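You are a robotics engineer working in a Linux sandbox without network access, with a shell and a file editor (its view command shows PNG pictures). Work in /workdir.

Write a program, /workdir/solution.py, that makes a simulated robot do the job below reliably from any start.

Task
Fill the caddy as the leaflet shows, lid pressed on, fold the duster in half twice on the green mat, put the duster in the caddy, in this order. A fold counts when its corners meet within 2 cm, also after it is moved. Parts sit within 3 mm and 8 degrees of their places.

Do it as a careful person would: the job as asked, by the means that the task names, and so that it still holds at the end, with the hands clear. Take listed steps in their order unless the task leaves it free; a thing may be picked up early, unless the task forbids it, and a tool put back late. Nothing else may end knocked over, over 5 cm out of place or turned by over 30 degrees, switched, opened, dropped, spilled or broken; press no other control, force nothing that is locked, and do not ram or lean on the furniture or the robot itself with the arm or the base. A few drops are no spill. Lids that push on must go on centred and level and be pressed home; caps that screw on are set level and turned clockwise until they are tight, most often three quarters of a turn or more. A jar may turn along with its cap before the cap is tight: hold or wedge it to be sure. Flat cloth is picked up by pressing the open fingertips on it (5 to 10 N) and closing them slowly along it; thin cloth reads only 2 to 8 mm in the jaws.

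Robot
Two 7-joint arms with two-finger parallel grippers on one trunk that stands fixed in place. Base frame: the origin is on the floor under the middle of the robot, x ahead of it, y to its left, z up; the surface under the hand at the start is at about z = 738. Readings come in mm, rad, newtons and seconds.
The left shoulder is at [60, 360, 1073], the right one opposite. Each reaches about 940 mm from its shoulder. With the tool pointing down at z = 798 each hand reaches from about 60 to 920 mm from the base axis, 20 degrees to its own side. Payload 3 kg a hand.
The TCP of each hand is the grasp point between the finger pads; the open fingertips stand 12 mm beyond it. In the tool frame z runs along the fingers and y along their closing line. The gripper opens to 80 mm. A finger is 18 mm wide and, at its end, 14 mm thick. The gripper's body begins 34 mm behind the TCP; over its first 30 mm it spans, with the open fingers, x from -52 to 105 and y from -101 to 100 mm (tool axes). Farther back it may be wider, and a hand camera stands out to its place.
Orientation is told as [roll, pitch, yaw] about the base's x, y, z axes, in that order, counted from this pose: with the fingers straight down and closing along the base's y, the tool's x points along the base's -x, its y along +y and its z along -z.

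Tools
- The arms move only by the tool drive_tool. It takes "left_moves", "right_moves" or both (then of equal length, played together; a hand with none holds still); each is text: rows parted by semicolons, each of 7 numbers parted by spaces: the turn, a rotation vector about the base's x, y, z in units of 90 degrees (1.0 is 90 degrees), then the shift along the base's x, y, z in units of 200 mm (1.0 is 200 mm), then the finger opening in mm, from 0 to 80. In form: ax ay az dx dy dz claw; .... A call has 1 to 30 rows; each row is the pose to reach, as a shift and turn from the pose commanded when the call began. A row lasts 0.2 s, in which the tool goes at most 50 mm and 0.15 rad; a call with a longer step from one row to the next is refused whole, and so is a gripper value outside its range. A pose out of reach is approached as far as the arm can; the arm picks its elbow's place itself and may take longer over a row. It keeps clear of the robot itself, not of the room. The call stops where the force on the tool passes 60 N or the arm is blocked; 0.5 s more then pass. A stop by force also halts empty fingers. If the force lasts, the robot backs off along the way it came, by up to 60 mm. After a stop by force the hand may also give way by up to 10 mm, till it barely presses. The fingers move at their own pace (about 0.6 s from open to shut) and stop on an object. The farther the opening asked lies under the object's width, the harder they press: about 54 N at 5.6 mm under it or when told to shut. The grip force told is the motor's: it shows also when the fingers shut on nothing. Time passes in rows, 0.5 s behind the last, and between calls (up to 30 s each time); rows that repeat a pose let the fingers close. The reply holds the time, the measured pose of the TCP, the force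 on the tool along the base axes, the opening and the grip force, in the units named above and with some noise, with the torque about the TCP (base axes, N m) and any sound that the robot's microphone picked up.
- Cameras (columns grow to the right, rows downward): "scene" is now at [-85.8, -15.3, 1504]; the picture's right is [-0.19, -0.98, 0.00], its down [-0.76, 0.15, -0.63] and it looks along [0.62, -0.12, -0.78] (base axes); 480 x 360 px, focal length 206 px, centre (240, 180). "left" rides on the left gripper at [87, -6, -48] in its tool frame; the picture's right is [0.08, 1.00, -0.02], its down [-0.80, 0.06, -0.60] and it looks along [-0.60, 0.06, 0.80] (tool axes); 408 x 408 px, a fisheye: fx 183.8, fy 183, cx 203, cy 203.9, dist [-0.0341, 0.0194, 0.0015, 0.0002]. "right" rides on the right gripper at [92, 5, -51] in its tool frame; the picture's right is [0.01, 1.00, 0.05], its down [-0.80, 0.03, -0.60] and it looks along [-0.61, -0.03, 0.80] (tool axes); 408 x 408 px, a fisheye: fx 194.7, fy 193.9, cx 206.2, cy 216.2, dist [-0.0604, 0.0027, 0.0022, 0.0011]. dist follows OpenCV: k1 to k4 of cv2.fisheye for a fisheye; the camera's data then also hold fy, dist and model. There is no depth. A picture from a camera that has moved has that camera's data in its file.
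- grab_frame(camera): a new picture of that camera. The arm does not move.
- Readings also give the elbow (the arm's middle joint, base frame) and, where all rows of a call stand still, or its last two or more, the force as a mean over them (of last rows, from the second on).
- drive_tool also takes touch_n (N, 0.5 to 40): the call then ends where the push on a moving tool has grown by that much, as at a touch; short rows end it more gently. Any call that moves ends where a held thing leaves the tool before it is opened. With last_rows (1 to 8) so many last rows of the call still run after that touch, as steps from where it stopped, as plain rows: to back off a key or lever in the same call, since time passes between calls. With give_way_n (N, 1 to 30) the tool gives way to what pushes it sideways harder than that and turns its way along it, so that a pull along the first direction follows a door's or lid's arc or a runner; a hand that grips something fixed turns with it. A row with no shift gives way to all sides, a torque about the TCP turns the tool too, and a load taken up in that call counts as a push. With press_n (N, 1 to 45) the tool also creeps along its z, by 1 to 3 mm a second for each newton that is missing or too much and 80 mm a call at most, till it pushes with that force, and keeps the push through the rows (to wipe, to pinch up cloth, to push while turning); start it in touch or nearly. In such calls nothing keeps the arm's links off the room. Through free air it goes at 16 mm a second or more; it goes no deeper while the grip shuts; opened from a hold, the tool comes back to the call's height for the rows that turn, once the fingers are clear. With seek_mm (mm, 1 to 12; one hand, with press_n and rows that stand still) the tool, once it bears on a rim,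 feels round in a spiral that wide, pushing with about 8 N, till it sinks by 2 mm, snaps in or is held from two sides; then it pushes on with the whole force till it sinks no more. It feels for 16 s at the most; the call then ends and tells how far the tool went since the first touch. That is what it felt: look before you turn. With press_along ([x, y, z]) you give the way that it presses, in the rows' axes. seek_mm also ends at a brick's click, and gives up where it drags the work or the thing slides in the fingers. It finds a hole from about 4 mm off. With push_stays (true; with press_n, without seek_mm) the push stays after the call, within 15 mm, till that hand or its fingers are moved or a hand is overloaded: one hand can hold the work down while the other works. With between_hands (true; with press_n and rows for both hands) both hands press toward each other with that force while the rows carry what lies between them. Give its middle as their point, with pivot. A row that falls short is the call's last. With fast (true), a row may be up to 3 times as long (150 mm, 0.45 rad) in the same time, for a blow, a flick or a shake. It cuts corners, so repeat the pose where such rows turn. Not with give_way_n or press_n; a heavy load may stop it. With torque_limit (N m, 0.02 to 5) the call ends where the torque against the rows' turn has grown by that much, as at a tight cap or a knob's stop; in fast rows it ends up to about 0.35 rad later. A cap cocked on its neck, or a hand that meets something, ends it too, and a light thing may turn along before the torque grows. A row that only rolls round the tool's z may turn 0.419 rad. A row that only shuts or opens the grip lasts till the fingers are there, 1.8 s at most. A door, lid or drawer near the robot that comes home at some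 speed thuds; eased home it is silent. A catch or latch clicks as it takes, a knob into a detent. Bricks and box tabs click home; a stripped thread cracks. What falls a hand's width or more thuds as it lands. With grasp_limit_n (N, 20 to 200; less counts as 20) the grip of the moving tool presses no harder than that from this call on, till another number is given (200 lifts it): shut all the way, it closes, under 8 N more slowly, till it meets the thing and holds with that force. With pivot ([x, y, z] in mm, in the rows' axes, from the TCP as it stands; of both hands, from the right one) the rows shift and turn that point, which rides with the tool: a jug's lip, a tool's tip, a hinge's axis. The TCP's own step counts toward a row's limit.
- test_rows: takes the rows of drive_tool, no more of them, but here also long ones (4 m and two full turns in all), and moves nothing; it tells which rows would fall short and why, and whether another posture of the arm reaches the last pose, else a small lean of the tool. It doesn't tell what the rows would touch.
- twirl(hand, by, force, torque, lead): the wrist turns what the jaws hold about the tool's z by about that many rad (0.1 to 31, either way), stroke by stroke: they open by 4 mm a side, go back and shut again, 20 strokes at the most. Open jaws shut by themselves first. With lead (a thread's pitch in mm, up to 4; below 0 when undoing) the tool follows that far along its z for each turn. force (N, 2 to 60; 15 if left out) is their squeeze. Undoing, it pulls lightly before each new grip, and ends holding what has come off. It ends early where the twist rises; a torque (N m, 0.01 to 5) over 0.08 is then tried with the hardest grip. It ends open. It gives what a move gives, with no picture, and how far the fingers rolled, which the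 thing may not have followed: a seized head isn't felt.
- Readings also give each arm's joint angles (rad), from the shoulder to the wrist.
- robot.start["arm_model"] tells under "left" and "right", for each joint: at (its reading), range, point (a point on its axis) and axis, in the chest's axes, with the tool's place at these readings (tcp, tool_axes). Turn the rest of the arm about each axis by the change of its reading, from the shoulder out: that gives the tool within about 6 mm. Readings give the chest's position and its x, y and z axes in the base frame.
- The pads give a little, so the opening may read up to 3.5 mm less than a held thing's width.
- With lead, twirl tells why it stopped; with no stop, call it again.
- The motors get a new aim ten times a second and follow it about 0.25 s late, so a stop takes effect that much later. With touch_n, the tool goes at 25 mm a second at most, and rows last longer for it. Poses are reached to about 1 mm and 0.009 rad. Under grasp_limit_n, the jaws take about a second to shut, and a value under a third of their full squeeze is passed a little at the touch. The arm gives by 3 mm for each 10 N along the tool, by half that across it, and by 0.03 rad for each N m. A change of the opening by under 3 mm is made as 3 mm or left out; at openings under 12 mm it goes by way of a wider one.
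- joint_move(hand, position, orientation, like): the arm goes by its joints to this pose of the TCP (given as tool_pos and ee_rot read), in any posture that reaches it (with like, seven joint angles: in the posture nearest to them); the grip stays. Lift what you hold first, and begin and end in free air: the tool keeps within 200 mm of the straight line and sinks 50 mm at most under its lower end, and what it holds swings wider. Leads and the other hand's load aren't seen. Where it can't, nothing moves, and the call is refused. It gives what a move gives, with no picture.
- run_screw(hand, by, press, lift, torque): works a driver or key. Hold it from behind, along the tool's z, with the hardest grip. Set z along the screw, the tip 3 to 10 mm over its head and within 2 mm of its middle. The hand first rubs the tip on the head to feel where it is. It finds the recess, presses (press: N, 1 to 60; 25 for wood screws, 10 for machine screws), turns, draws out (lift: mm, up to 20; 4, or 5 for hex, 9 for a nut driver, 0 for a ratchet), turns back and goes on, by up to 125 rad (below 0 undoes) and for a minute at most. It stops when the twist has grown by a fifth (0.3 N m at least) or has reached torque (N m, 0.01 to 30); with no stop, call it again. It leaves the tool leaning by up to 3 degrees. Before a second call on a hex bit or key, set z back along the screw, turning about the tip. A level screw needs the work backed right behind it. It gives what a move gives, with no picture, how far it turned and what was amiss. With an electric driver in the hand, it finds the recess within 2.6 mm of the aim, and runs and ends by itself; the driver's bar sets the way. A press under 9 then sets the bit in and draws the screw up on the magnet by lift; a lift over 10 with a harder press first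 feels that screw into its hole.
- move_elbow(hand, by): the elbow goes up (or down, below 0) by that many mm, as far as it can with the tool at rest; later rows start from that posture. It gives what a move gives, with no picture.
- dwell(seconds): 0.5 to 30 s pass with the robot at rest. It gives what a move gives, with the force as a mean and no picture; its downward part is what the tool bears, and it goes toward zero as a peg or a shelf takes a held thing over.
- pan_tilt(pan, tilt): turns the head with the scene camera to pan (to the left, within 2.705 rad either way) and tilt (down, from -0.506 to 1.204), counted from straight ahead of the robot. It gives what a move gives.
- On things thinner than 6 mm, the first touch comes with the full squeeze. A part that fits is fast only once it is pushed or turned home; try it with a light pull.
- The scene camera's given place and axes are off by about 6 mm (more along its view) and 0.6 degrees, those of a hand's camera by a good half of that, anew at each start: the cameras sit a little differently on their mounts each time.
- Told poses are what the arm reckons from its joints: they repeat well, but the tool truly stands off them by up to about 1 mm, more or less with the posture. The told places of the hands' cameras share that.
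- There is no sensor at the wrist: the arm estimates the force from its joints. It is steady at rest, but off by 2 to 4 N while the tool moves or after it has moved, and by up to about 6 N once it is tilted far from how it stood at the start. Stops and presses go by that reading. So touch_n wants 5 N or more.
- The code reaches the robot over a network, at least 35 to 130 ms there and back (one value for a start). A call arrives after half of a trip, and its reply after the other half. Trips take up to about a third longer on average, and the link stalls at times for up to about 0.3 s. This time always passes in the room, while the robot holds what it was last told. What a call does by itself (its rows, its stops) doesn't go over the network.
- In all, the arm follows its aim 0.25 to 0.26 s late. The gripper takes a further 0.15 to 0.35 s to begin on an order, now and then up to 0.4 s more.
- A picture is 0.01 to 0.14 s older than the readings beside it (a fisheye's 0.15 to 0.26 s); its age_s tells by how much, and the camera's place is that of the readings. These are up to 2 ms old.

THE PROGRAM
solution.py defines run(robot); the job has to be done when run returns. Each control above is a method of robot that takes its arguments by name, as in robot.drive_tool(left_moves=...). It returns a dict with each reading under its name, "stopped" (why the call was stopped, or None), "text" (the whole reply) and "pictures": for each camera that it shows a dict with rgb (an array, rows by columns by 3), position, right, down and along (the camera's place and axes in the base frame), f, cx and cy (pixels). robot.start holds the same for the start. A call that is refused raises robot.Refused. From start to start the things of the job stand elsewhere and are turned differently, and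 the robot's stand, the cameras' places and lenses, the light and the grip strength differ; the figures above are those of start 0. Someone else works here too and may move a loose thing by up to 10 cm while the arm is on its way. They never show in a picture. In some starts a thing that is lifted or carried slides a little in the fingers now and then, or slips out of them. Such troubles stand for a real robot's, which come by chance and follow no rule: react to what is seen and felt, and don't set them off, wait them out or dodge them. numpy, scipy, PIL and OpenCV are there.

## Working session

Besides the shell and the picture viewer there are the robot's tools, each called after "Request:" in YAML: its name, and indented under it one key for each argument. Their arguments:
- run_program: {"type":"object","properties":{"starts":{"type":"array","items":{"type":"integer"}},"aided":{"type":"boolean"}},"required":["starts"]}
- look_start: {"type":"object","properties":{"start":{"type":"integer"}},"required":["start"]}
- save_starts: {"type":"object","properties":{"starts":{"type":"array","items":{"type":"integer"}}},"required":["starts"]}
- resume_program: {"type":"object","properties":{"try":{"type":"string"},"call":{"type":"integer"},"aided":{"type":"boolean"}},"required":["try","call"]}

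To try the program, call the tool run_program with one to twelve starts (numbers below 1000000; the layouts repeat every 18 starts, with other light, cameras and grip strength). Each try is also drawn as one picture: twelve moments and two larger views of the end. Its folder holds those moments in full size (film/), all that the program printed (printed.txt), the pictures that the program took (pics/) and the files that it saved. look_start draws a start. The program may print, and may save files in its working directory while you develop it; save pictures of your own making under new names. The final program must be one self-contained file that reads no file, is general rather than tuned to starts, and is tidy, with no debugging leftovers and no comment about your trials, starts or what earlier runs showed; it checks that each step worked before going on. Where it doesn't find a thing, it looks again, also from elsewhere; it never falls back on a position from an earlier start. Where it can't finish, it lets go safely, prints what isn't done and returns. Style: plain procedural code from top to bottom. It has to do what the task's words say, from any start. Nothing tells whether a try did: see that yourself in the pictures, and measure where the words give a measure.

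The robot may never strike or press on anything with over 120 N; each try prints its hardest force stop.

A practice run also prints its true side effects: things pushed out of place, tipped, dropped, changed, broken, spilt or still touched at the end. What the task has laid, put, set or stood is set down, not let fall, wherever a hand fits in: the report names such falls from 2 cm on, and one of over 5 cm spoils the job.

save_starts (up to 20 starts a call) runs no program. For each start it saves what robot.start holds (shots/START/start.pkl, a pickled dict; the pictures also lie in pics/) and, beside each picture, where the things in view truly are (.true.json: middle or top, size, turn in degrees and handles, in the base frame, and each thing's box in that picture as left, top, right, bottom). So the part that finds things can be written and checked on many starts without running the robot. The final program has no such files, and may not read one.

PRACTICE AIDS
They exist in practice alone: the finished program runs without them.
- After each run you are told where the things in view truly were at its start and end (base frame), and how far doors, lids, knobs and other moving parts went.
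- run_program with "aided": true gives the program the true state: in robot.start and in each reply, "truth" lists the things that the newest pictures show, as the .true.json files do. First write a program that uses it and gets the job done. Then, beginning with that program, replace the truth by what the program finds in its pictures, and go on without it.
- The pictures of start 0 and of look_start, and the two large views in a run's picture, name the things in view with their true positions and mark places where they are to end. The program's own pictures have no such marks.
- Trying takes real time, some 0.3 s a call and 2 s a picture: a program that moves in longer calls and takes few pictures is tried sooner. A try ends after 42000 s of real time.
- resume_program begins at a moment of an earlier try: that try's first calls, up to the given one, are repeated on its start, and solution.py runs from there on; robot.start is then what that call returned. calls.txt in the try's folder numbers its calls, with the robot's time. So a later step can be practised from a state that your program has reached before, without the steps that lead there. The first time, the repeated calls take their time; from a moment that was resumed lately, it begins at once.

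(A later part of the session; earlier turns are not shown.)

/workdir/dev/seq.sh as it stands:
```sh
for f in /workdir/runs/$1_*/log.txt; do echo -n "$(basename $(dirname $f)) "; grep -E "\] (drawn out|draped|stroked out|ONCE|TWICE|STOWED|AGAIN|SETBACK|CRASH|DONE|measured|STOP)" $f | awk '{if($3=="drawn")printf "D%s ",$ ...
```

Request:
run_program:
  starts: [5007,5008,5009,5010,5011,5012,5013,5015,5016,5017,5018,5019]
  aided: true

```text
start 5007: the program ran to its end; ended at 865 s after 474 calls; force stops 0; side effects: none; picture: runs/148_start5007/film.png
truly, at the start (base frame, mm): wax tin middle [849.0, 59.0, 763.0], turned 62.0 degrees; wax brush middle [763.0, 132.0, 752.0], turned 160.0 degrees; tin lid middle [697.0, -115.0, 748.0], turned 44.0 degrees; duster middle [610.0, 118.0, 758.0], its own corners [[712.0, 151.0, 743.0], [697.0, 80.0, 765.0], [496.0, 85.0, 743.0], [575.0, 209.0, 743.0]], 26% lying open; green mat top [758.0, -185.0, 742.0], turned -101.0 degrees; caddy top [640.0, -460.0, 748.0], turned -103.0 degrees; caddy middle [603.0, -451.0, 758.0], turned -103.0 degrees; ladder rung middle [448.0, -668.0, 839.0], turned -101.0 degrees; ladder rung middle [561.0, -687.0, 847.0], turned -72.0 degrees; ladder rung middle [504.0, -706.0, 847.0], turned -72.0 degrees; rung stand middle [504.0, -706.0, 757.0], turned 18.0 degrees; waxing caddy leaflet middle [939.0, -279.0, 884.0], turned -98.0 degrees
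truly, at the end (base frame, mm): wax tin middle [506.0, -381.0, 776.0], turned 106.0 degrees; wax brush middle [481.0, -485.0, 810.0], turned 24.0 degrees; tin lid middle [506.0, -381.0, 796.0], turned 40.0 degrees; duster middle [645.0, -467.0, 754.0], its own corners [[598.0, -391.0, 756.0], [601.0, -388.0, 755.0], [599.0, -385.0, 751.0], [599.0, -382.0, 749.0]], 25% lying open; green mat top [758.0, -185.0, 742.0], turned -101.0 degrees; caddy top [645.0, -462.0, 748.0], turned -103.0 degrees; ladder rung middle [448.0, -668.0, 839.0], turned -101.0 degrees; caddy middle [608.0, -453.0, 758.0], turned -103.0 degrees; ladder rung middle [561.0, -687.0, 847.0], turned -72.0 degrees; ladder rung middle [504.0, -706.0, 847.0], turned -72.0 degrees

start 5008: the program ran to its end; ended at 1041 s after 591 calls; force stops 0; side effects: none; picture: runs/148_start5008/film.png
truly, at the start (base frame, mm): wax tin middle [678.0, -187.0, 757.0], turned 179.0 degrees; wax brush middle [609.0, 47.0, 746.0], turned 157.0 degrees; tin lid middle [693.0, -3.0, 742.0], turned -31.0 degrees; duster middle [422.0, -33.0, 752.0], its own corners [[473.0, 18.0, 737.0], [527.0, -35.0, 750.0], [360.0, -32.0, 737.0], [348.0, 37.0, 737.0]], 25% lying open; green mat top [592.0, -269.0, 736.0], turned -104.0 degrees; caddy top [427.0, -528.0, 742.0], turned -84.0 degrees; caddy middle [389.0, -532.0, 752.0], turned -84.0 degrees; waxing caddy leaflet middle [817.0, -337.0, 863.0], turned -104.0 degrees; ladder rung middle [375.0, -767.0, 836.0], turned -104.0 degrees; ladder rung middle [320.0, -753.0, 836.0], turned -104.0 degrees
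truly, at the end (base frame, mm): wax tin middle [274.0, -497.0, 770.0], turned -165.0 degrees; wax brush middle [284.0, -602.0, 803.0], turned -123.0 degrees; tin lid middle [274.0, -497.0, 789.0], turned 60.0 degrees; duster middle [429.0, -531.0, 747.0], its own corners [[360.0, -468.0, 746.0], [364.0, -475.0, 755.0], [362.0, -471.0, 754.0], [362.0, -470.0, 747.0]], 26% lying open; green mat top [592.0, -269.0, 736.0], turned -104.0 degrees; caddy top [429.0, -529.0, 742.0], turned -84.0 degrees; caddy middle [391.0, -533.0, 752.0], turned -84.0 degrees
Attempt 1 to seat tin failed: a place is out of the right hand's reach.
Attempt 1 to close tin failed: the fingers do not hold the part.
Attempt 2 to close tin failed: stopped in row 19 (left hand): the held thing left the tool; the commanded pose is now the measured one.

start 5009: the program ran to its end; ended at 1090 s after 605 calls; force stops 0; side effects: none; picture: runs/148_start5009/film.png
truly, at the start (base frame, mm): wax tin middle [673.0, 106.0, 755.0], turned 174.0 degrees; wax brush middle [559.0, 245.0, 743.0], turned -154.0 degrees; tin lid middle [783.0, 326.0, 740.0], turned 39.0 degrees; duster middle [474.0, 114.0, 750.0], its own corners [[538.0, 211.0, 735.0], [567.0, 152.0, 756.0], [413.0, 39.0, 735.0], [387.0, 166.0, 735.0]], 26% lying open; green mat top [782.0, 21.0, 734.0], turned -56.0 degrees; caddy top [898.0, -287.0, 740.0], turned -54.0 degrees
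truly, at the end (base frame, mm): wax tin middle [753.0, -336.0, 767.0], turned -165.0 degrees; wax brush middle [814.0, -421.0, 800.0], turned 55.0 degrees; tin lid middle [753.0, -336.0, 786.0], turned 123.0 degrees; duster middle [901.0, -283.0, 743.0], its own corners [[909.0, -193.0, 746.0], [912.0, -186.0, 744.0], [918.0, -189.0, 742.0], [915.0, -188.0, 741.0]], 26% lying open; green mat top [782.0, 21.0, 734.0], turned -56.0 degrees; caddy top [902.0, -287.0, 740.0], turned -54.0 degrees

start 5010: the program ran to its end; ended at 867 s after 493 calls; force stops 0; side effects: none; picture: runs/148_start5010/film.png
truly, at the start (base frame, mm): wax tin middle [706.0, 62.0, 757.0], turned -147.0 degrees; wax brush middle [740.0, 178.0, 746.0], turned 3.0 degrees; tin lid middle [887.0, 116.0, 742.0], turned -8.0 degrees; duster middle [587.0, 98.0, 753.0], its own corners [[691.0, 126.0, 737.0], [692.0, 27.0, 737.0], [520.0, 129.0, 760.0], [506.0, 218.0, 739.0]], 31% lying open; green mat top [771.0, -138.0, 736.0], turned -96.0 degrees; caddy top [646.0, -425.0, 743.0], turned -79.0 degrees; waxing caddy leaflet middle [921.0, -266.0, 868.0], turned -94.0 degrees; caddy middle [611.0, -432.0, 752.0], turned -79.0 degrees
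truly, at the end (base frame, mm): wax tin middle [495.0, -408.0, 769.0], turned -133.0 degrees; wax brush middle [515.0, -507.0, 801.0], turned -17.0 degrees; tin lid middle [495.0, -408.0, 787.0], turned 28.0 degrees; duster middle [647.0, -427.0, 746.0], its own corners [[569.0, -377.0, 750.0], [571.0, -372.0, 747.0], [572.0, -373.0, 745.0], [574.0, -376.0, 743.0]], 25% lying open; green mat top [771.0, -138.0, 736.0], turned -96.0 degrees; caddy top [646.0, -425.0, 743.0], turned -79.0 degrees; ladder rung middle [513.0, -650.0, 836.0], turned -96.0 degrees; ladder rung middle [569.0, -656.0, 836.0], turned -96.0 degrees; caddy middle [611.0, -432.0, 752.0], turned -79.0 degrees; ladder rung middle [625.0, -661.0, 836.0], turned -96.0 degrees; rung stand middle [569.0, -656.0, 751.0], turned -6.0 degrees
Attempt 1 to close tin failed: the fingers met something on their way down.

start 5011: the program ran to its end; ended at 1112 s after 660 calls; force stops 0; side effects: none; picture: runs/148_start5011/film.png
truly, at the start (base frame, mm): wax tin middle [528.0, 79.0, 754.0], turned 141.0 degrees; wax brush middle [574.0, 293.0, 744.0], turned 172.0 degrees; tin lid middle [811.0, 321.0, 740.0], turned 24.0 degrees; duster middle [414.0, 208.0, 752.0], its own corners [[457.0, 262.0, 736.0], [508.0, 205.0, 748.0], [330.0, 180.0, 736.0], [374.0, 290.0, 736.0]], 22% lying open; green mat top [635.0, -18.0, 735.0], turned -89.0 degrees; caddy top [571.0, -303.0, 741.0], turned -83.0 degrees; caddy middle [536.0, -307.0, 749.0], turned -83.0 degrees; waxing caddy leaflet middle [806.0, -33.0, 860.0], turned -94.0 degrees
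truly, at the end (base frame, mm): wax tin middle [423.0, -282.0, 766.0], turned 143.0 degrees; wax brush middle [437.0, -379.0, 798.0], turned 17.0 degrees; tin lid middle [423.0, -282.0, 784.0], turned 110.0 degrees; duster middle [571.0, -312.0, 744.0], its own corners [[497.0, -262.0, 747.0], [496.0, -253.0, 745.0], [500.0, -253.0, 743.0], [499.0, -253.0, 741.0]], 26% lying open; green mat top [635.0, -18.0, 735.0], turned -89.0 degrees; caddy top [570.0, -307.0, 741.0], turned -83.0 degrees; ladder rung middle [490.0, -554.0, 838.0], turned -89.0 degrees; ladder rung middle [432.0, -555.0, 838.0], turned -89.0 degrees; ladder rung middle [548.0, -553.0, 838.0], turned -89.0 degrees; caddy middle [535.0, -312.0, 749.0], turned -83.0 degrees; rung stand middle [490.0, -554.0, 749.0], turned 1.0 degrees

start 5012: the program ran to its end; ended at 995 s after 589 calls; force stops 0; side effects: none; picture: runs/148_start5012/film.png
truly, at the start (base frame, mm): wax tin middle [735.0, 284.0, 755.0], turned 65.0 degrees; wax brush middle [624.0, 268.0, 745.0], turned 8.0 degrees; tin lid middle [856.0, 320.0, 741.0], turned 71.0 degrees; duster middle [484.0, 256.0, 754.0], its own corners [[562.0, 300.0, 736.0], [580.0, 221.0, 747.0], [412.0, 252.0, 737.0], [437.0, 340.0, 737.0]], 23% lying open; green mat top [684.0, -43.0, 735.0], turned -90.0 degrees; caddy top [596.0, -329.0, 741.0], turned -98.0 degrees
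truly, at the end (base frame, mm): wax tin middle [461.0, -264.0, 767.0], turned 53.0 degrees; wax brush middle [446.0, -361.0, 799.0], turned 169.0 degrees; tin lid middle [461.0, -264.0, 786.0], turned 53.0 degrees; duster middle [598.0, -333.0, 745.0], its own corners [[540.0, -265.0, 748.0], [542.0, -259.0, 747.0], [541.0, -258.0, 744.0], [543.0, -255.0, 742.0]], 26% lying open; green mat top [684.0, -43.0, 735.0], turned -90.0 degrees; caddy top [596.0, -330.0, 741.0], turned -99.0 degrees; ladder rung middle [470.0, -577.0, 841.0], turned -90.0 degrees; ladder rung middle [530.0, -577.0, 841.0], turned -90.0 degrees; ladder rung middle [589.0, -578.0, 841.0], turned -90.0 degrees; caddy middle [561.0, -324.0, 750.0], turned -99.0 degrees; rung stand middle [530.0, -577.0, 750.0], turned 0.0 degrees
Attempt 1 to close tin failed: stopped in row 9 (right hand): the held thing left the tool; the commanded pose is now the measured one.

start 5013: the program ran to its end; ended at 856 s after 493 calls; force stops 0; side effects: none; picture: runs/148_start5013/film.png
truly, at the start (base frame, mm): wax tin middle [799.0, 217.0, 771.0], turned 64.0 degrees; wax brush middle [712.0, 328.0, 761.0], turned 12.0 degrees; tin lid middle [919.0, 406.0, 757.0], turned 69.0 degrees; duster middle [577.0, 325.0, 770.0], its own corners [[663.0, 383.0, 753.0], [668.0, 295.0, 763.0], [507.0, 305.0, 753.0], [541.0, 417.0, 753.0]], 24% lying open; green mat top [793.0, 21.0, 752.0], turned -86.0 degrees; caddy top [739.0, -259.0, 758.0], turned -78.0 degrees; caddy middle [706.0, -266.0, 766.0], turned -78.0 degrees; ladder rung middle [614.0, -526.0, 863.0], turned -86.0 degrees
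truly, at the end (base frame, mm): wax tin middle [597.0, -247.0, 782.0], turned 75.0 degrees; wax brush middle [617.0, -339.0, 812.0], turned 6.0 degrees; tin lid middle [597.0, -247.0, 800.0], turned 64.0 degrees; duster middle [738.0, -262.0, 761.0], its own corners [[664.0, -215.0, 764.0], [662.0, -213.0, 763.0], [660.0, -211.0, 761.0], [657.0, -210.0, 759.0]], 26% lying open; green mat top [793.0, 21.0, 752.0], turned -86.0 degrees; caddy top [738.0, -259.0, 758.0], turned -77.0 degrees; ladder rung middle [614.0, -526.0, 863.0], turned -86.0 degrees; ladder rung middle [677.0, -522.0, 863.0], turned -86.0 degrees; ladder rung middle [739.0, -518.0, 863.0], turned -86.0 degrees; rung stand middle [677.0, -522.0, 768.0], turned 4.0 degrees; caddy middle [705.0, -266.0, 766.0], turned -77.0 degrees

start 5015: the program ran to its end; ended at 930 s after 531 calls; force stops 1, the hardest at 60 N; side effects: none; picture: runs/148_start5015/film.png
truly, at the start (base frame, mm): wax tin middle [807.0, 125.0, 764.0], turned 43.0 degrees; wax brush middle [637.0, 148.0, 753.0], turned -3.0 degrees; tin lid middle [572.0, -24.0, 750.0], turned 38.0 degrees; duster middle [484.0, 120.0, 760.0], its own corners [[601.0, 131.0, 745.0], [566.0, 69.0, 758.0], [379.0, 120.0, 745.0], [454.0, 218.0, 745.0]], 26% lying open; green mat top [633.0, -169.0, 744.0], turned -102.0 degrees; caddy top [486.0, -431.0, 750.0], turned -108.0 degrees; waxing caddy leaflet middle [795.0, -324.0, 878.0], turned -101.0 degrees; caddy middle [453.0, -420.0, 759.0], turned -108.0 degrees
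truly, at the end (base frame, mm): wax tin middle [364.0, -347.0, 775.0], turned 37.0 degrees; wax brush middle [335.0, -438.0, 806.0], turned 150.0 degrees; tin lid middle [364.0, -347.0, 793.0], turned 30.0 degrees; duster middle [480.0, -431.0, 754.0], its own corners [[439.0, -351.0, 757.0], [440.0, -348.0, 755.0], [438.0, -348.0, 753.0], [437.0, -344.0, 751.0]], 26% lying open; green mat top [633.0, -169.0, 744.0], turned -102.0 degrees; caddy top [484.0, -429.0, 750.0], turned -107.0 degrees; caddy middle [450.0, -418.0, 759.0], turned -107.0 degrees; ladder rung middle [438.0, -675.0, 857.0], turned -102.0 degrees; ladder rung middle [375.0, -662.0, 857.0], turned -102.0 degrees; ladder rung middle [313.0, -648.0, 857.0], turned -102.0 degrees; rung stand middle [375.0, -662.0, 761.0], turned -12.0 degrees; waxing caddy leaflet middle [795.0, -324.0, 878.0], turned -101.0 degrees

start 5016: the program ran to its end; ended at 871 s after 491 calls; force stops 0; side effects: none; picture: runs/148_start5016/film.png
truly, at the start (base frame, mm): wax tin middle [888.0, 204.0, 760.0], turned 60.0 degrees; wax brush middle [621.0, 274.0, 750.0], turned 11.0 degrees; tin lid middle [775.0, 309.0, 746.0], turned 46.0 degrees; duster middle [476.0, 214.0, 761.0], its own corners [[521.0, 299.0, 745.0], [576.0, 223.0, 747.0], [407.0, 204.0, 741.0], [427.0, 289.0, 741.0]], 23% lying open; green mat top [694.0, -35.0, 741.0], turned -88.0 degrees; caddy top [596.0, -336.0, 746.0], turned -93.0 degrees; waxing caddy leaflet middle [856.0, -145.0, 869.0], turned -95.0 degrees; caddy middle [560.0, -334.0, 755.0], turned -93.0 degrees
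truly, at the end (base frame, mm): wax tin middle [461.0, -284.0, 772.0], turned 53.0 degrees; wax brush middle [455.0, -382.0, 803.0], turned 19.0 degrees; tin lid middle [461.0, -284.0, 790.0], turned 120.0 degrees; duster middle [601.0, -337.0, 751.0], its own corners [[538.0, -263.0, 749.0], [534.0, -262.0, 747.0], [538.0, -270.0, 754.0], [539.0, -271.0, 752.0]], 26% lying open; green mat top [694.0, -35.0, 741.0], turned -88.0 degrees; caddy top [599.0, -337.0, 746.0], turned -93.0 degrees; ladder rung middle [500.0, -577.0, 850.0], turned -88.0 degrees; ladder rung middle [562.0, -575.0, 850.0], turned -88.0 degrees; ladder rung middle [624.0, -572.0, 850.0], turned -88.0 degrees; caddy middle [564.0, -335.0, 755.0], turned -93.0 degrees; rung stand middle [562.0, -575.0, 756.0], turned 2.0 degrees

start 5017: the program ran to its end; ended at 1355 s after 695 calls; force stops 0; side effects: none; picture: runs/148_start5017/film.png
truly, at the start (base frame, mm): wax tin middle [543.0, -93.0, 765.0], turned -13.0 degrees; wax brush middle [731.0, 134.0, 754.0], turned 161.0 degrees; tin lid middle [926.0, 189.0, 751.0], turned -145.0 degrees; duster middle [568.0, 167.0, 764.0], its own corners [[636.0, 223.0, 746.0], [651.0, 135.0, 749.0], [543.0, 186.0, 793.0], [555.0, 267.0, 746.0]], 21% lying open; green mat top [733.0, -182.0, 745.0], turned -100.0 degrees; caddy top [588.0, -450.0, 751.0], turned -93.0 degrees; caddy middle [553.0, -448.0, 760.0], turned -93.0 degrees
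truly, at the end (base frame, mm): wax tin middle [453.0, -403.0, 776.0], turned -10.0 degrees; wax brush middle [448.0, -498.0, 807.0], turned 28.0 degrees; tin lid middle [453.0, -403.0, 794.0], turned -165.0 degrees; duster middle [591.0, -455.0, 755.0], its own corners [[528.0, -389.0, 759.0], [526.0, -382.0, 753.0], [526.0, -384.0, 754.0], [530.0, -386.0, 757.0]], 26% lying open; green mat top [733.0, -182.0, 745.0], turned -100.0 degrees; caddy top [590.0, -451.0, 751.0], turned -93.0 degrees; ladder rung middle [430.0, -672.0, 852.0], turned -100.0 degrees; caddy middle [555.0, -450.0, 760.0], turned -93.0 degrees; ladder rung middle [490.0, -682.0, 852.0], turned -100.0 degrees; ladder rung middle [550.0, -693.0, 852.0], turned -100.0 degrees; rung stand middle [490.0, -682.0, 760.0], turned -10.0 degrees
Attempt 1 to close tin failed: the fingers do not hold the part.

start 5018: the program ran to its end; ended at 1087 s after 625 calls; force stops 0; side effects: none; picture: runs/148_start5018/film.png
truly, at the start (base frame, mm): wax tin middle [853.0, 136.0, 765.0], turned -134.0 degrees; wax brush middle [661.0, 112.0, 755.0], turned -1.0 degrees; tin lid middle [748.0, 190.0, 751.0], turned 10.0 degrees; duster middle [523.0, 129.0, 766.0], its own corners [[612.0, 176.0, 747.0], [607.0, 85.0, 757.0], [452.0, 142.0, 747.0], [495.0, 217.0, 747.0]], 21% lying open; green mat top [669.0, -206.0, 746.0], turned -100.0 degrees; caddy top [514.0, -472.0, 752.0], turned -96.0 degrees; caddy middle [480.0, -468.0, 760.0], turned -96.0 degrees; waxing caddy leaflet middle [809.0, -162.0, 881.0], turned -92.0 degrees
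truly, at the end (base frame, mm): wax tin middle [382.0, -414.0, 776.0], turned -108.0 degrees; wax brush middle [371.0, -509.0, 807.0], turned -2.0 degrees; tin lid middle [382.0, -414.0, 794.0], turned 38.0 degrees; duster middle [514.0, -477.0, 755.0], its own corners [[461.0, -405.0, 758.0], [462.0, -396.0, 756.0], [464.0, -398.0, 754.0], [467.0, -401.0, 752.0]], 26% lying open; green mat top [669.0, -206.0, 746.0], turned -100.0 degrees; caddy top [514.0, -471.0, 752.0], turned -96.0 degrees; caddy middle [480.0, -468.0, 760.0], turned -96.0 degrees; ladder rung middle [428.0, -706.0, 855.0], turned -100.0 degrees; ladder rung middle [367.0, -696.0, 855.0], turned -100.0 degrees; ladder rung middle [488.0, -717.0, 855.0], turned -100.0 degrees

start 5019: the program ran to its end; ended at 807 s after 473 calls; force stops 0; side effects: none; picture: runs/148_start5019/film.png
truly, at the start (base frame, mm): wax tin middle [682.0, 60.0, 761.0], turned 41.0 degrees; wax brush middle [565.0, 226.0, 750.0], turned -157.0 degrees; tin lid middle [772.0, 383.0, 746.0], turned -58.0 degrees; duster middle [460.0, 109.0, 756.0], its own corners [[508.0, 204.0, 742.0], [549.0, 133.0, 751.0], [396.0, 77.0, 742.0], [348.0, 111.0, 742.0]], 25% lying open; green mat top [781.0, -5.0, 741.0], turned -58.0 degrees; caddy top [856.0, -287.0, 747.0], turned -41.0 degrees; caddy middle [832.0, -315.0, 756.0], turned -41.0 degrees; ladder rung middle [888.0, -571.0, 850.0], turned -58.0 degrees
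truly, at the end (base frame, mm): wax tin middle [732.0, -374.0, 773.0], turned 106.0 degrees; wax brush middle [808.0, -439.0, 805.0], turned 53.0 degrees; tin lid middle [732.0, -374.0, 792.0], turned 4.0 degrees; duster middle [863.0, -290.0, 752.0], its own corners [[771.0, -300.0, 754.0], [771.0, -301.0, 753.0], [769.0, -299.0, 751.0], [769.0, -298.0, 749.0]], 26% lying open; green mat top [781.0, -5.0, 741.0], turned -58.0 degrees; caddy top [860.0, -293.0, 747.0], turned -40.0 degrees
```

```bash
cd /workdir && bash dev/seq.sh 148 | sed 's/<[^>]*STOP work_fingers<fit_in[^>]*> //g' | cut -c1-600; grep -H "scooped" runs/148_*/log.txt | cut -d'|' -f1 | sed 's/runs.148_start//; s/.log.txt:\[[0-9 ]*\] scooped//'
```

```text
148_start5007 0.53 0.74 1.06 mm ONCE[5,6,289,294,294,288]  TWICE[2,6,4,9,5,8]  STOWED[4,4,5,11,8,9] DONE 
148_start5008 <[98 115] SETBACK seat_tin a place is out of the right hand's reach> <[155 194] SETBACK close_tin the fingers do not hold the part> <[189 243] STOP arrive<travel<travel_to_best stopped in row 19 (left hand): the held thing > <[189 248] SETBACK close_tin stopped in row 19 (left hand): the held thing left the tool; t> 0.45 0.71 0.99 1.04 1.07 m ONCE[292,292,3,4,294,290]  TWICE[9,5,5,3,6,6]  STOWED[12,7,5,3,9,10] DONE 
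148_start5009 0.55 0.81 0.95 mmmmmmm ONCE[5,3,294,296,299,292]  TWICE[4,2,7,8,7,7]  STOWED[8,3,7,9,11,5] DONE 
148_start5010 <[140 208] SETBACK close_tin the fingers met something on their way down> 0.42 D0.65 1.03 m ONCE[5,5,297,294,299,292]  TWICE[2,5,4,9,6,8]  STOWED[6,4,2,9,7,6] DONE 
148_start5011 0.59 0.55 0.97 mmmmmmm ONCE[3,2,294,296,297,293]  TWICE[4,2,4,6,5,6]  STOWED[9,2,4,11,10,5] DONE 
148_start5012 <[147 215] STOP arrive<travel<travel_to_best stopped in row 9 (right hand): the held thing > <[147 217] SETBACK close_tin stopped in row 9 (right hand): the held thing left the tool; t> 0.56 0.77 1.02 mmmmm ONCE[2,6,292,294,293,293]  TWICE[4,5,4,8,4,6]  STOWED[6,4,3,12,8,6] DONE 
148_start5013 0.98 1.03 mmm ONCE[5,6,293,294,298,289]  TWICE[1,4,2,6,3,5]  STOWED[3,4,3,10,6,7] DONE 
148_start5015 <[98 129] STOP touch_down<fit_in<put_round stopped in row 9 (right hand): the force on the > 0.46 0.79 1.01 mmmm ONCE[5,2,292,295,296,291]  TWICE[2,2,3,5,3,5]  STOWED[4,5,3,9,5,6] DONE 
148_start5016 0.51 0.66 1.02 mm ONCE[3,5,292,291,294,289]  TWICE[2,3,6,5,5,5]  STOWED[5,2,11,9,9,11] DONE 
148_start5017 <[132 194] SETBACK close_tin the fingers do not hold the part> 0.26 0.34 0.45 0.46 0.54 0.55 0.56 0.80 0.70 1.01 mmmm ONCE[295,294,2,3,296,293]  TWICE[6,4,2,2,4,5]  STOWED[9,5,2,4,7,7] DONE 
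148_start5018 0.33 0.43 0.65 0.99 mmmmmmm ONCE[5,6,295,294,300,289]  TWICE[3,6,4,9,5,9]  STOWED[9,5,3,9,9,8] DONE 
148_start5019 0.58 1.04 mm ONCE[6,4,290,296,296,290]  TWICE[3,3,4,5,2,7]  STOWED[1,2,3,6,4,5] DONE 
5007 35 2.70 2.70 [-1.,1.,1.,2.5,-2.7,0.6,0.4] [0.,0.9,0.8,2.2,-2.,0.9,0.9] 
5007 42 4.40 [0.2,1.,0.9,1.9,-1.9,1.3,0.8] 
5008 35 2.90 2.60 [-0.6,0.8,1.,2.8,-2.7,0.9,0.9] [0.1,0.7,1.,2.6,-2.1,1.1,1.3] 
5008 35 4.20 [0.1,1.,1.,2.3,-1.8,1.3,1.1] 
5009 35 2.70 3.80 [-0.1,0.7,1.,2.6,-1.9,1.1,1.4] [-0.6,1.,1.,2.5,-2.7,0.5,0.3] 
5009 42 4.20 [-0.3,1.,1.,2.5,-2.6,0.9,0.6] 
5010 35 2.60 2.50 [-0.7,0.9,1.,2.5,-2.6,0.7,0.7] [-0.1,0.8,0.9,2.3,-2.2,0.9,0.9] 
5010 42 4.10 [0.1,1.,0.9,2.1,-2.,1.2,0.8] 
5011 29 2.70 2.60 [-0.4,0.6,1.,2.9,-2.5,0.8,1.2] [-0.2,0.9,1.1,2.6,-2.2,1.,1.] 
5011 29 4.10 [-0.,1.1,1.1,2.4,-1.9,1.3,0.8] 
5012 35 2.90 2.90 [-0.6,0.8,1.,2.8,-2.6,0.9,1.] [-0.,0.8,0.9,2.5,-2.2,0.9,1.1] 
5012 42 4.60 [0.2,0.9,0.9,2.3,-1.9,1.3,1.] 
5013 35 2.70 2.70 [-0.8,0.8,1.,2.6,-2.6,0.8,0.8] [-0.2,0.9,1.,2.3,-2.3,0.8,0.7] 
5013 42 4.50 [0.1,1.,1.,2.1,-2.1,1.2,0.7] 
5015 35 2.70 2.70 [-1.,0.9,1.,2.8,-2.8,0.8,0.6] [0.2,0.8,0.9,2.4,-2.,1.,1.2] 
5015 42 4.40 [0.4,0.9,0.8,2.1,-1.7,1.3,1.] 
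5016 35 2.70 2.70 [-0.4,0.7,1.,2.7,-2.4,0.9,1.1] [-0.2,0.8,1.,2.6,-2.4,0.9,1.] 
5016 42 4.10 [0.1,0.8,0.9,2.4,-2.,1.2,1.] 
5017 35 2.60 2.60 [-1.,0.9,1.,2.6,-2.7,0.6,0.5] [0.,0.8,0.9,2.2,-2.,0.9,1.] 
5017 42 4.40 [0.2,1.,0.9,2.,-1.8,1.3,0.8] 
5018 35 2.70 2.50 [-0.9,0.9,1.,2.8,-2.7,0.7,0.7] [0.1,0.8,0.9,2.4,-2.,1.,1.1] 
5018 42 4.20 [0.3,0.9,0.9,2.2,-1.8,1.2,1.] 
5019 35 2.80 2.50 [-0.,0.7,1.,2.5,-1.9,1.1,1.4] [-0.7,1.,1.,2.5,-2.7,0.5,0.3] 
5019 42 4.50 [-0.4,1.,1.,2.6,-2.6,0.9,0.5] 
```

```bash
cd /workdir && head -12 runs/148_start5015/log.txt | cut -c1-220; echo; head -12 runs/148_start5008/log.txt | cut -c1-220; sed -n 72,100p runs/148_start5008/calls.txt | awk '{printf "%s:%s ",$1,$4}'; echo; grep -h "touched" runs/148_*/log.txt | cut -d' ' -f4,5 | tr '\n' ' '
```

```text
[44 52] calib 10 [-3.3,-1.7,6.] [-0.5,0.2,0.2] 0.99
[64 71] wound right [0.7,-0.6,-0.7,2.4,-0.4,1.3,0.2]
[69 82] tin seen False False
[95 127] width tin 49.10 49.10
[98 129] STOP touch_down<fit_in<put_round stopped in row 9 (right hand): the force on the tool passed its limit at 60 N (the readings are from after the
[98 131] touched [-0.6,0.4,0.6] [-1.6,-0.2,1.8]
[99 132] pressed [-0.4,0.4,0.5] [-2.1,-1.6,1.4] 49.10
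[107 139] tin seen [-0.1,-0.,49.8] [0.1,0.5,-0.]
[137 179] width lid 51.70 51.70
[140 181] SOUND touch_down<fit_in<put_round {'heard': 'snap'}
[140 183] touched [-0.,0.4,1.] [0.9,0.1,0.3]
[141 184] pressed [0.5,0.,0.5] [-0.4,1.1,2.3] 51.70

[46 56] calib 9 [-3.9,0.2,0.6] [0.1,-0.3,0.1] 0.65
[69 82] tin seen False False
[82 106] width tin 53.80 53.80
[85 111] touched [0.5,-0.3,-6.6] [0.6,1.5,4.2]
[86 112] pressed [0.4,-0.5,-6.6] [1.,0.4,0.8] 53.80
[98 115] SETBACK seat_tin a place is out of the right hand's reach
[104 122] wound right [1.5,1.2,-1.9,2.9,1.1,1.3,-1.5]
[126 152] tin seen [0.9,-0.4,54.3] [-0.8,0.5,0.]
[155 194] SETBACK close_tin the fingers do not hold the part
[189 243] STOP arrive<travel<travel_to_best stopped in row 19 (left hand): the held thing left the tool; the commanded pose is now the measured one
[189 248] SETBACK close_tin stopped in row 19 (left hand): the held thing left the tool; the commanded pose is now the
[223 300] width lid 56.60 56.60
72:grab_frame 73:drive_tool 74:test_rows 75:drive_tool 76:grab_frame 77:test_rows 78:drive_tool 79:drive_tool 80:drive_tool 81:test_rows 82:drive_tool 83:drive_tool 84:drive_tool 85:drive_tool 86:drive_tool 87:drive_tool 88:drive_tool 89:test_rows 90:test_rows 91:test_rows 92:test_rows 93:test_rows 94:test_rows 95:test_rows 96:test_rows 97:test_rows 98:test_rows 99:drive_tool 100:drive_tool 
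[0.1,-0.8,0.3] [-1.1,-0.7,1.7] [0.1,-0.3,7.4] [-0.6,-0.9,1.6] [0.5,-0.,-1.1] [-2.8,-1.2,3.7] [0.5,-0.3,-6.6] [0.6,1.5,4.2] [0.1,-0.2,1.5] [-0.1,0.7,1.3] [-0.3,-0.2,-1.7] [0.,-0.6,-1.2] [0.4,0.3,0.3] [-2.7,-1.8,0.2] [0.2,-0.6,1.9] [-2.,-0.4,0.6] [0.4,-0.1,-0.4] [0.,-1.,2.5] [0.7,-0.4,0.5] [-0.3,1.3,-0.1] [0.5,-0.2,7.7] [-0.2,2.,0.3] [0.2,-0.5,-0.2] [-0.4,2.7,-0.9] [0.8,-0.2,0.3] [-3.5,-0.1,16.2] [0.3,0.4,7.] [1.2,0.,0.4] [-0.3,-0.9,-0.3] [1.6,0.6,2.1] [1.,0.2,0.3] [1.1,-2.,0.4] [-0.4,0.3,1.7] [0.8,-2.1,0.] [0.2,-0.1,-0.8] [0.3,-4.,2.1] [0.4,-0.5,0.6] [-0.8,0.8,1.3] [1.2,0.2,6.7] [0.4,1.1,0.6] [0.1,-0.2,-0.8] [0.9,1.6,1.4] [-0.6,0.4,0.6] [-1.6,-0.2,1.8] [-0.,0.4,1.] [0.9,0.1,0.3] [0.3,0.1,-0.7] [1.3,1.5,2.6] [1.,-0.1,0.6] [0.3,0.5,0.7] [0.2,-0.1,2.2] [-0.3,1.8,2.2] [0.7,-0.,0.7] [-1.1,-1.4,1.4] [0.9,0.2,3.1] [1.8,-0.9,-0.2] [0.5,0.6,7.] [0.8,0.3,-0.2] [0.4,0.1,-0.4] [-0.1,0.4,0.9] [0.1,-0.1,0.8] [-0.3,-0.5,-0.5] [0.5,-0.2,1.9] [-0.8,-1.9,-0.4] [0.2,0.2,0.4] [-1.5,-2.1,0.3] [0.4,-0.1,8.2] [0.3,2.2,-4.5] [0.3,0.2,7.3] [0.1,-0.1,-1.] [-0.1,-0.,16.2] [-1.9,-1.2,-2.5] [0.5,0.1,15.9] [-5.3,-0.6,-2.] [-0.1,1.3,-1.1] [-0.6,-1.,-0.4] 
```

```bash
cd /workdir && python dev/final.py && wc -l solution.py && grep -nE "log\(|trace\(|DEV|pickle|open\(" solution.py | head; cp solution.py dev/solution_149.py; rm -rf dev/src_149; cp -r src dev/src_149; sed -n '/^def trail/,/^def pull_diagonal/p' solution.py
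```

```text
undefined set() unused set()
1700 lines; over 120: 0 max 120
1699 solution.py
238:    shade = np.log(cv2.GaussianBlur(picture["rgb"].astype(np.float32), (0, 0), 0.7) + 8)
318:    view = cv2.GaussianBlur(np.log(sample(picture, grid) + 12), (0, 0), max(0.75 / cell, 0.6))
1105:        shade = np.median(np.log(sample(picture, grid) + 8), axis=1)
def trail(hand):
    """Lift the duster that one hand pinches and trail it over the bench, which undoes folds."""
    way = (above(position(hand), 400), bench(-35, 0, 400), bench(-35, 0, 190), bench(40, 0, 50),
           bench(MIDDLE + 110, 0, 19))
    carry(*({hand: (point, tool_axes(hand))} for point in way))
    let_cloth_go([hand], PINCH)


def hang_and_lay(drop):
    """Lift the duster that both hands pinch, let it hang that far over the table's edge and pull it back on the mat."""
    span = apart(position("left"), position("right"))
    lifted = {hand: (above(position(hand), 100), tool_axes(hand)) for hand in HANDS}
    carry(lifted, hold_across(100, drop + 35, span), step=25, hold=2)
    way = ((-60, drop + 35, 28), (-60, 50, 24), (-10, 25, 16), (20, 20, 16), (drop + 40, 20, 16))
    carry(*(hold_across(ahead, height, span, lean) for ahead, height, lean in way), step=20)
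    work_fingers(HANDS, [25, 25])
    shift(HANDS, 70 * UP)


def draw_out(duster):
    """Trail the duster by its top layer at the ends of a long side, or at one of them; give its new shape."""
    duster = line_up(duster, wrap(job.ahead - duster.yaw - (180 if duster.width > 1.2 * duster.depth else 90)))
    cloth = inner_places(duster, 22)
    left, right = (cloth[(cloth @ heading(job.ahead + 55 * SIDE[hand])).argmax()] for hand in HANDS)
    if (left - right) @ heading(job.ahead + 90) > 160:
        poses = side_by_side((left + right) / 2, bearing(left - right) - 90, apart(left, right), 0)
    else:
        poses = side_by_side(left, job.ahead, 0, 0, [take_turn(left)])
    hover(poses, 22, FINE_PINCH)
    if not any(pinch([hand for hand in poses if not holds_cloth(hand)], grip) for grip in (FINE_PINCH, 39, PINCH)):
        let_cloth_go(poses, PINCH)
    elif len(poses) == 2:
        hang_and_lay(DUSTER - 25)
    else:
        trail(*poses)
    return see_duster(bench(MIDDLE))


def stroke_out(duster, corner):
    """Hold the open duster down with one hand, and stroke a curled corner flat with the other; give its new shape."""
    duster = line_up(duster, wrap(job.ahead + 225 - 90 * corner - duster.yaw))
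    hover(side_by_side(duster.centre + 30 * heading(job.ahead + 90), job.ahead, 200, 0), TIP + 5, 14)
    touch_down("left", 10)
    shift(["right"], 115 * heading(job.ahead - 90), step=10)
    touch_down("right", 10)
    shift(HANDS, 70 * UP)
    return see_duster(bench(MIDDLE))


def open_out(duster):
    """Let one side after the other fall open until the whole duster shows; give its shape."""
    shown = []  # how much of it lay open before each fall
    for _ in range(24):
        share = duster.area / DUSTER ** 2
        if shown and share > 0.95 and corner_faults(duster).max() < 24 and abs(duster.depth - duster.width) < 25:
            return duster
        stuck = len(shown) > 3 and share < 1.1 * shown[-4]
        if stuck and min(shown[-4:]) > 0.95:
            duster, shown = stroke_out(duster, corner_faults(duster).argmax()), []
        elif (stuck and share < 0.75) or (is_rectangle(duster) and share < 0.6):
            duster, shown = draw_out(duster), []
        else:
            askew = duster.yaw - job.ahead if share > 0.6 else 0
            duster = drape(line_up(duster, wrap((90 if len(shown) % 2 else 180) - askew)))
            shown.append(share)
    raise Setback("the duster did not fall open")


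def pull_diagonal(ends, length):
```

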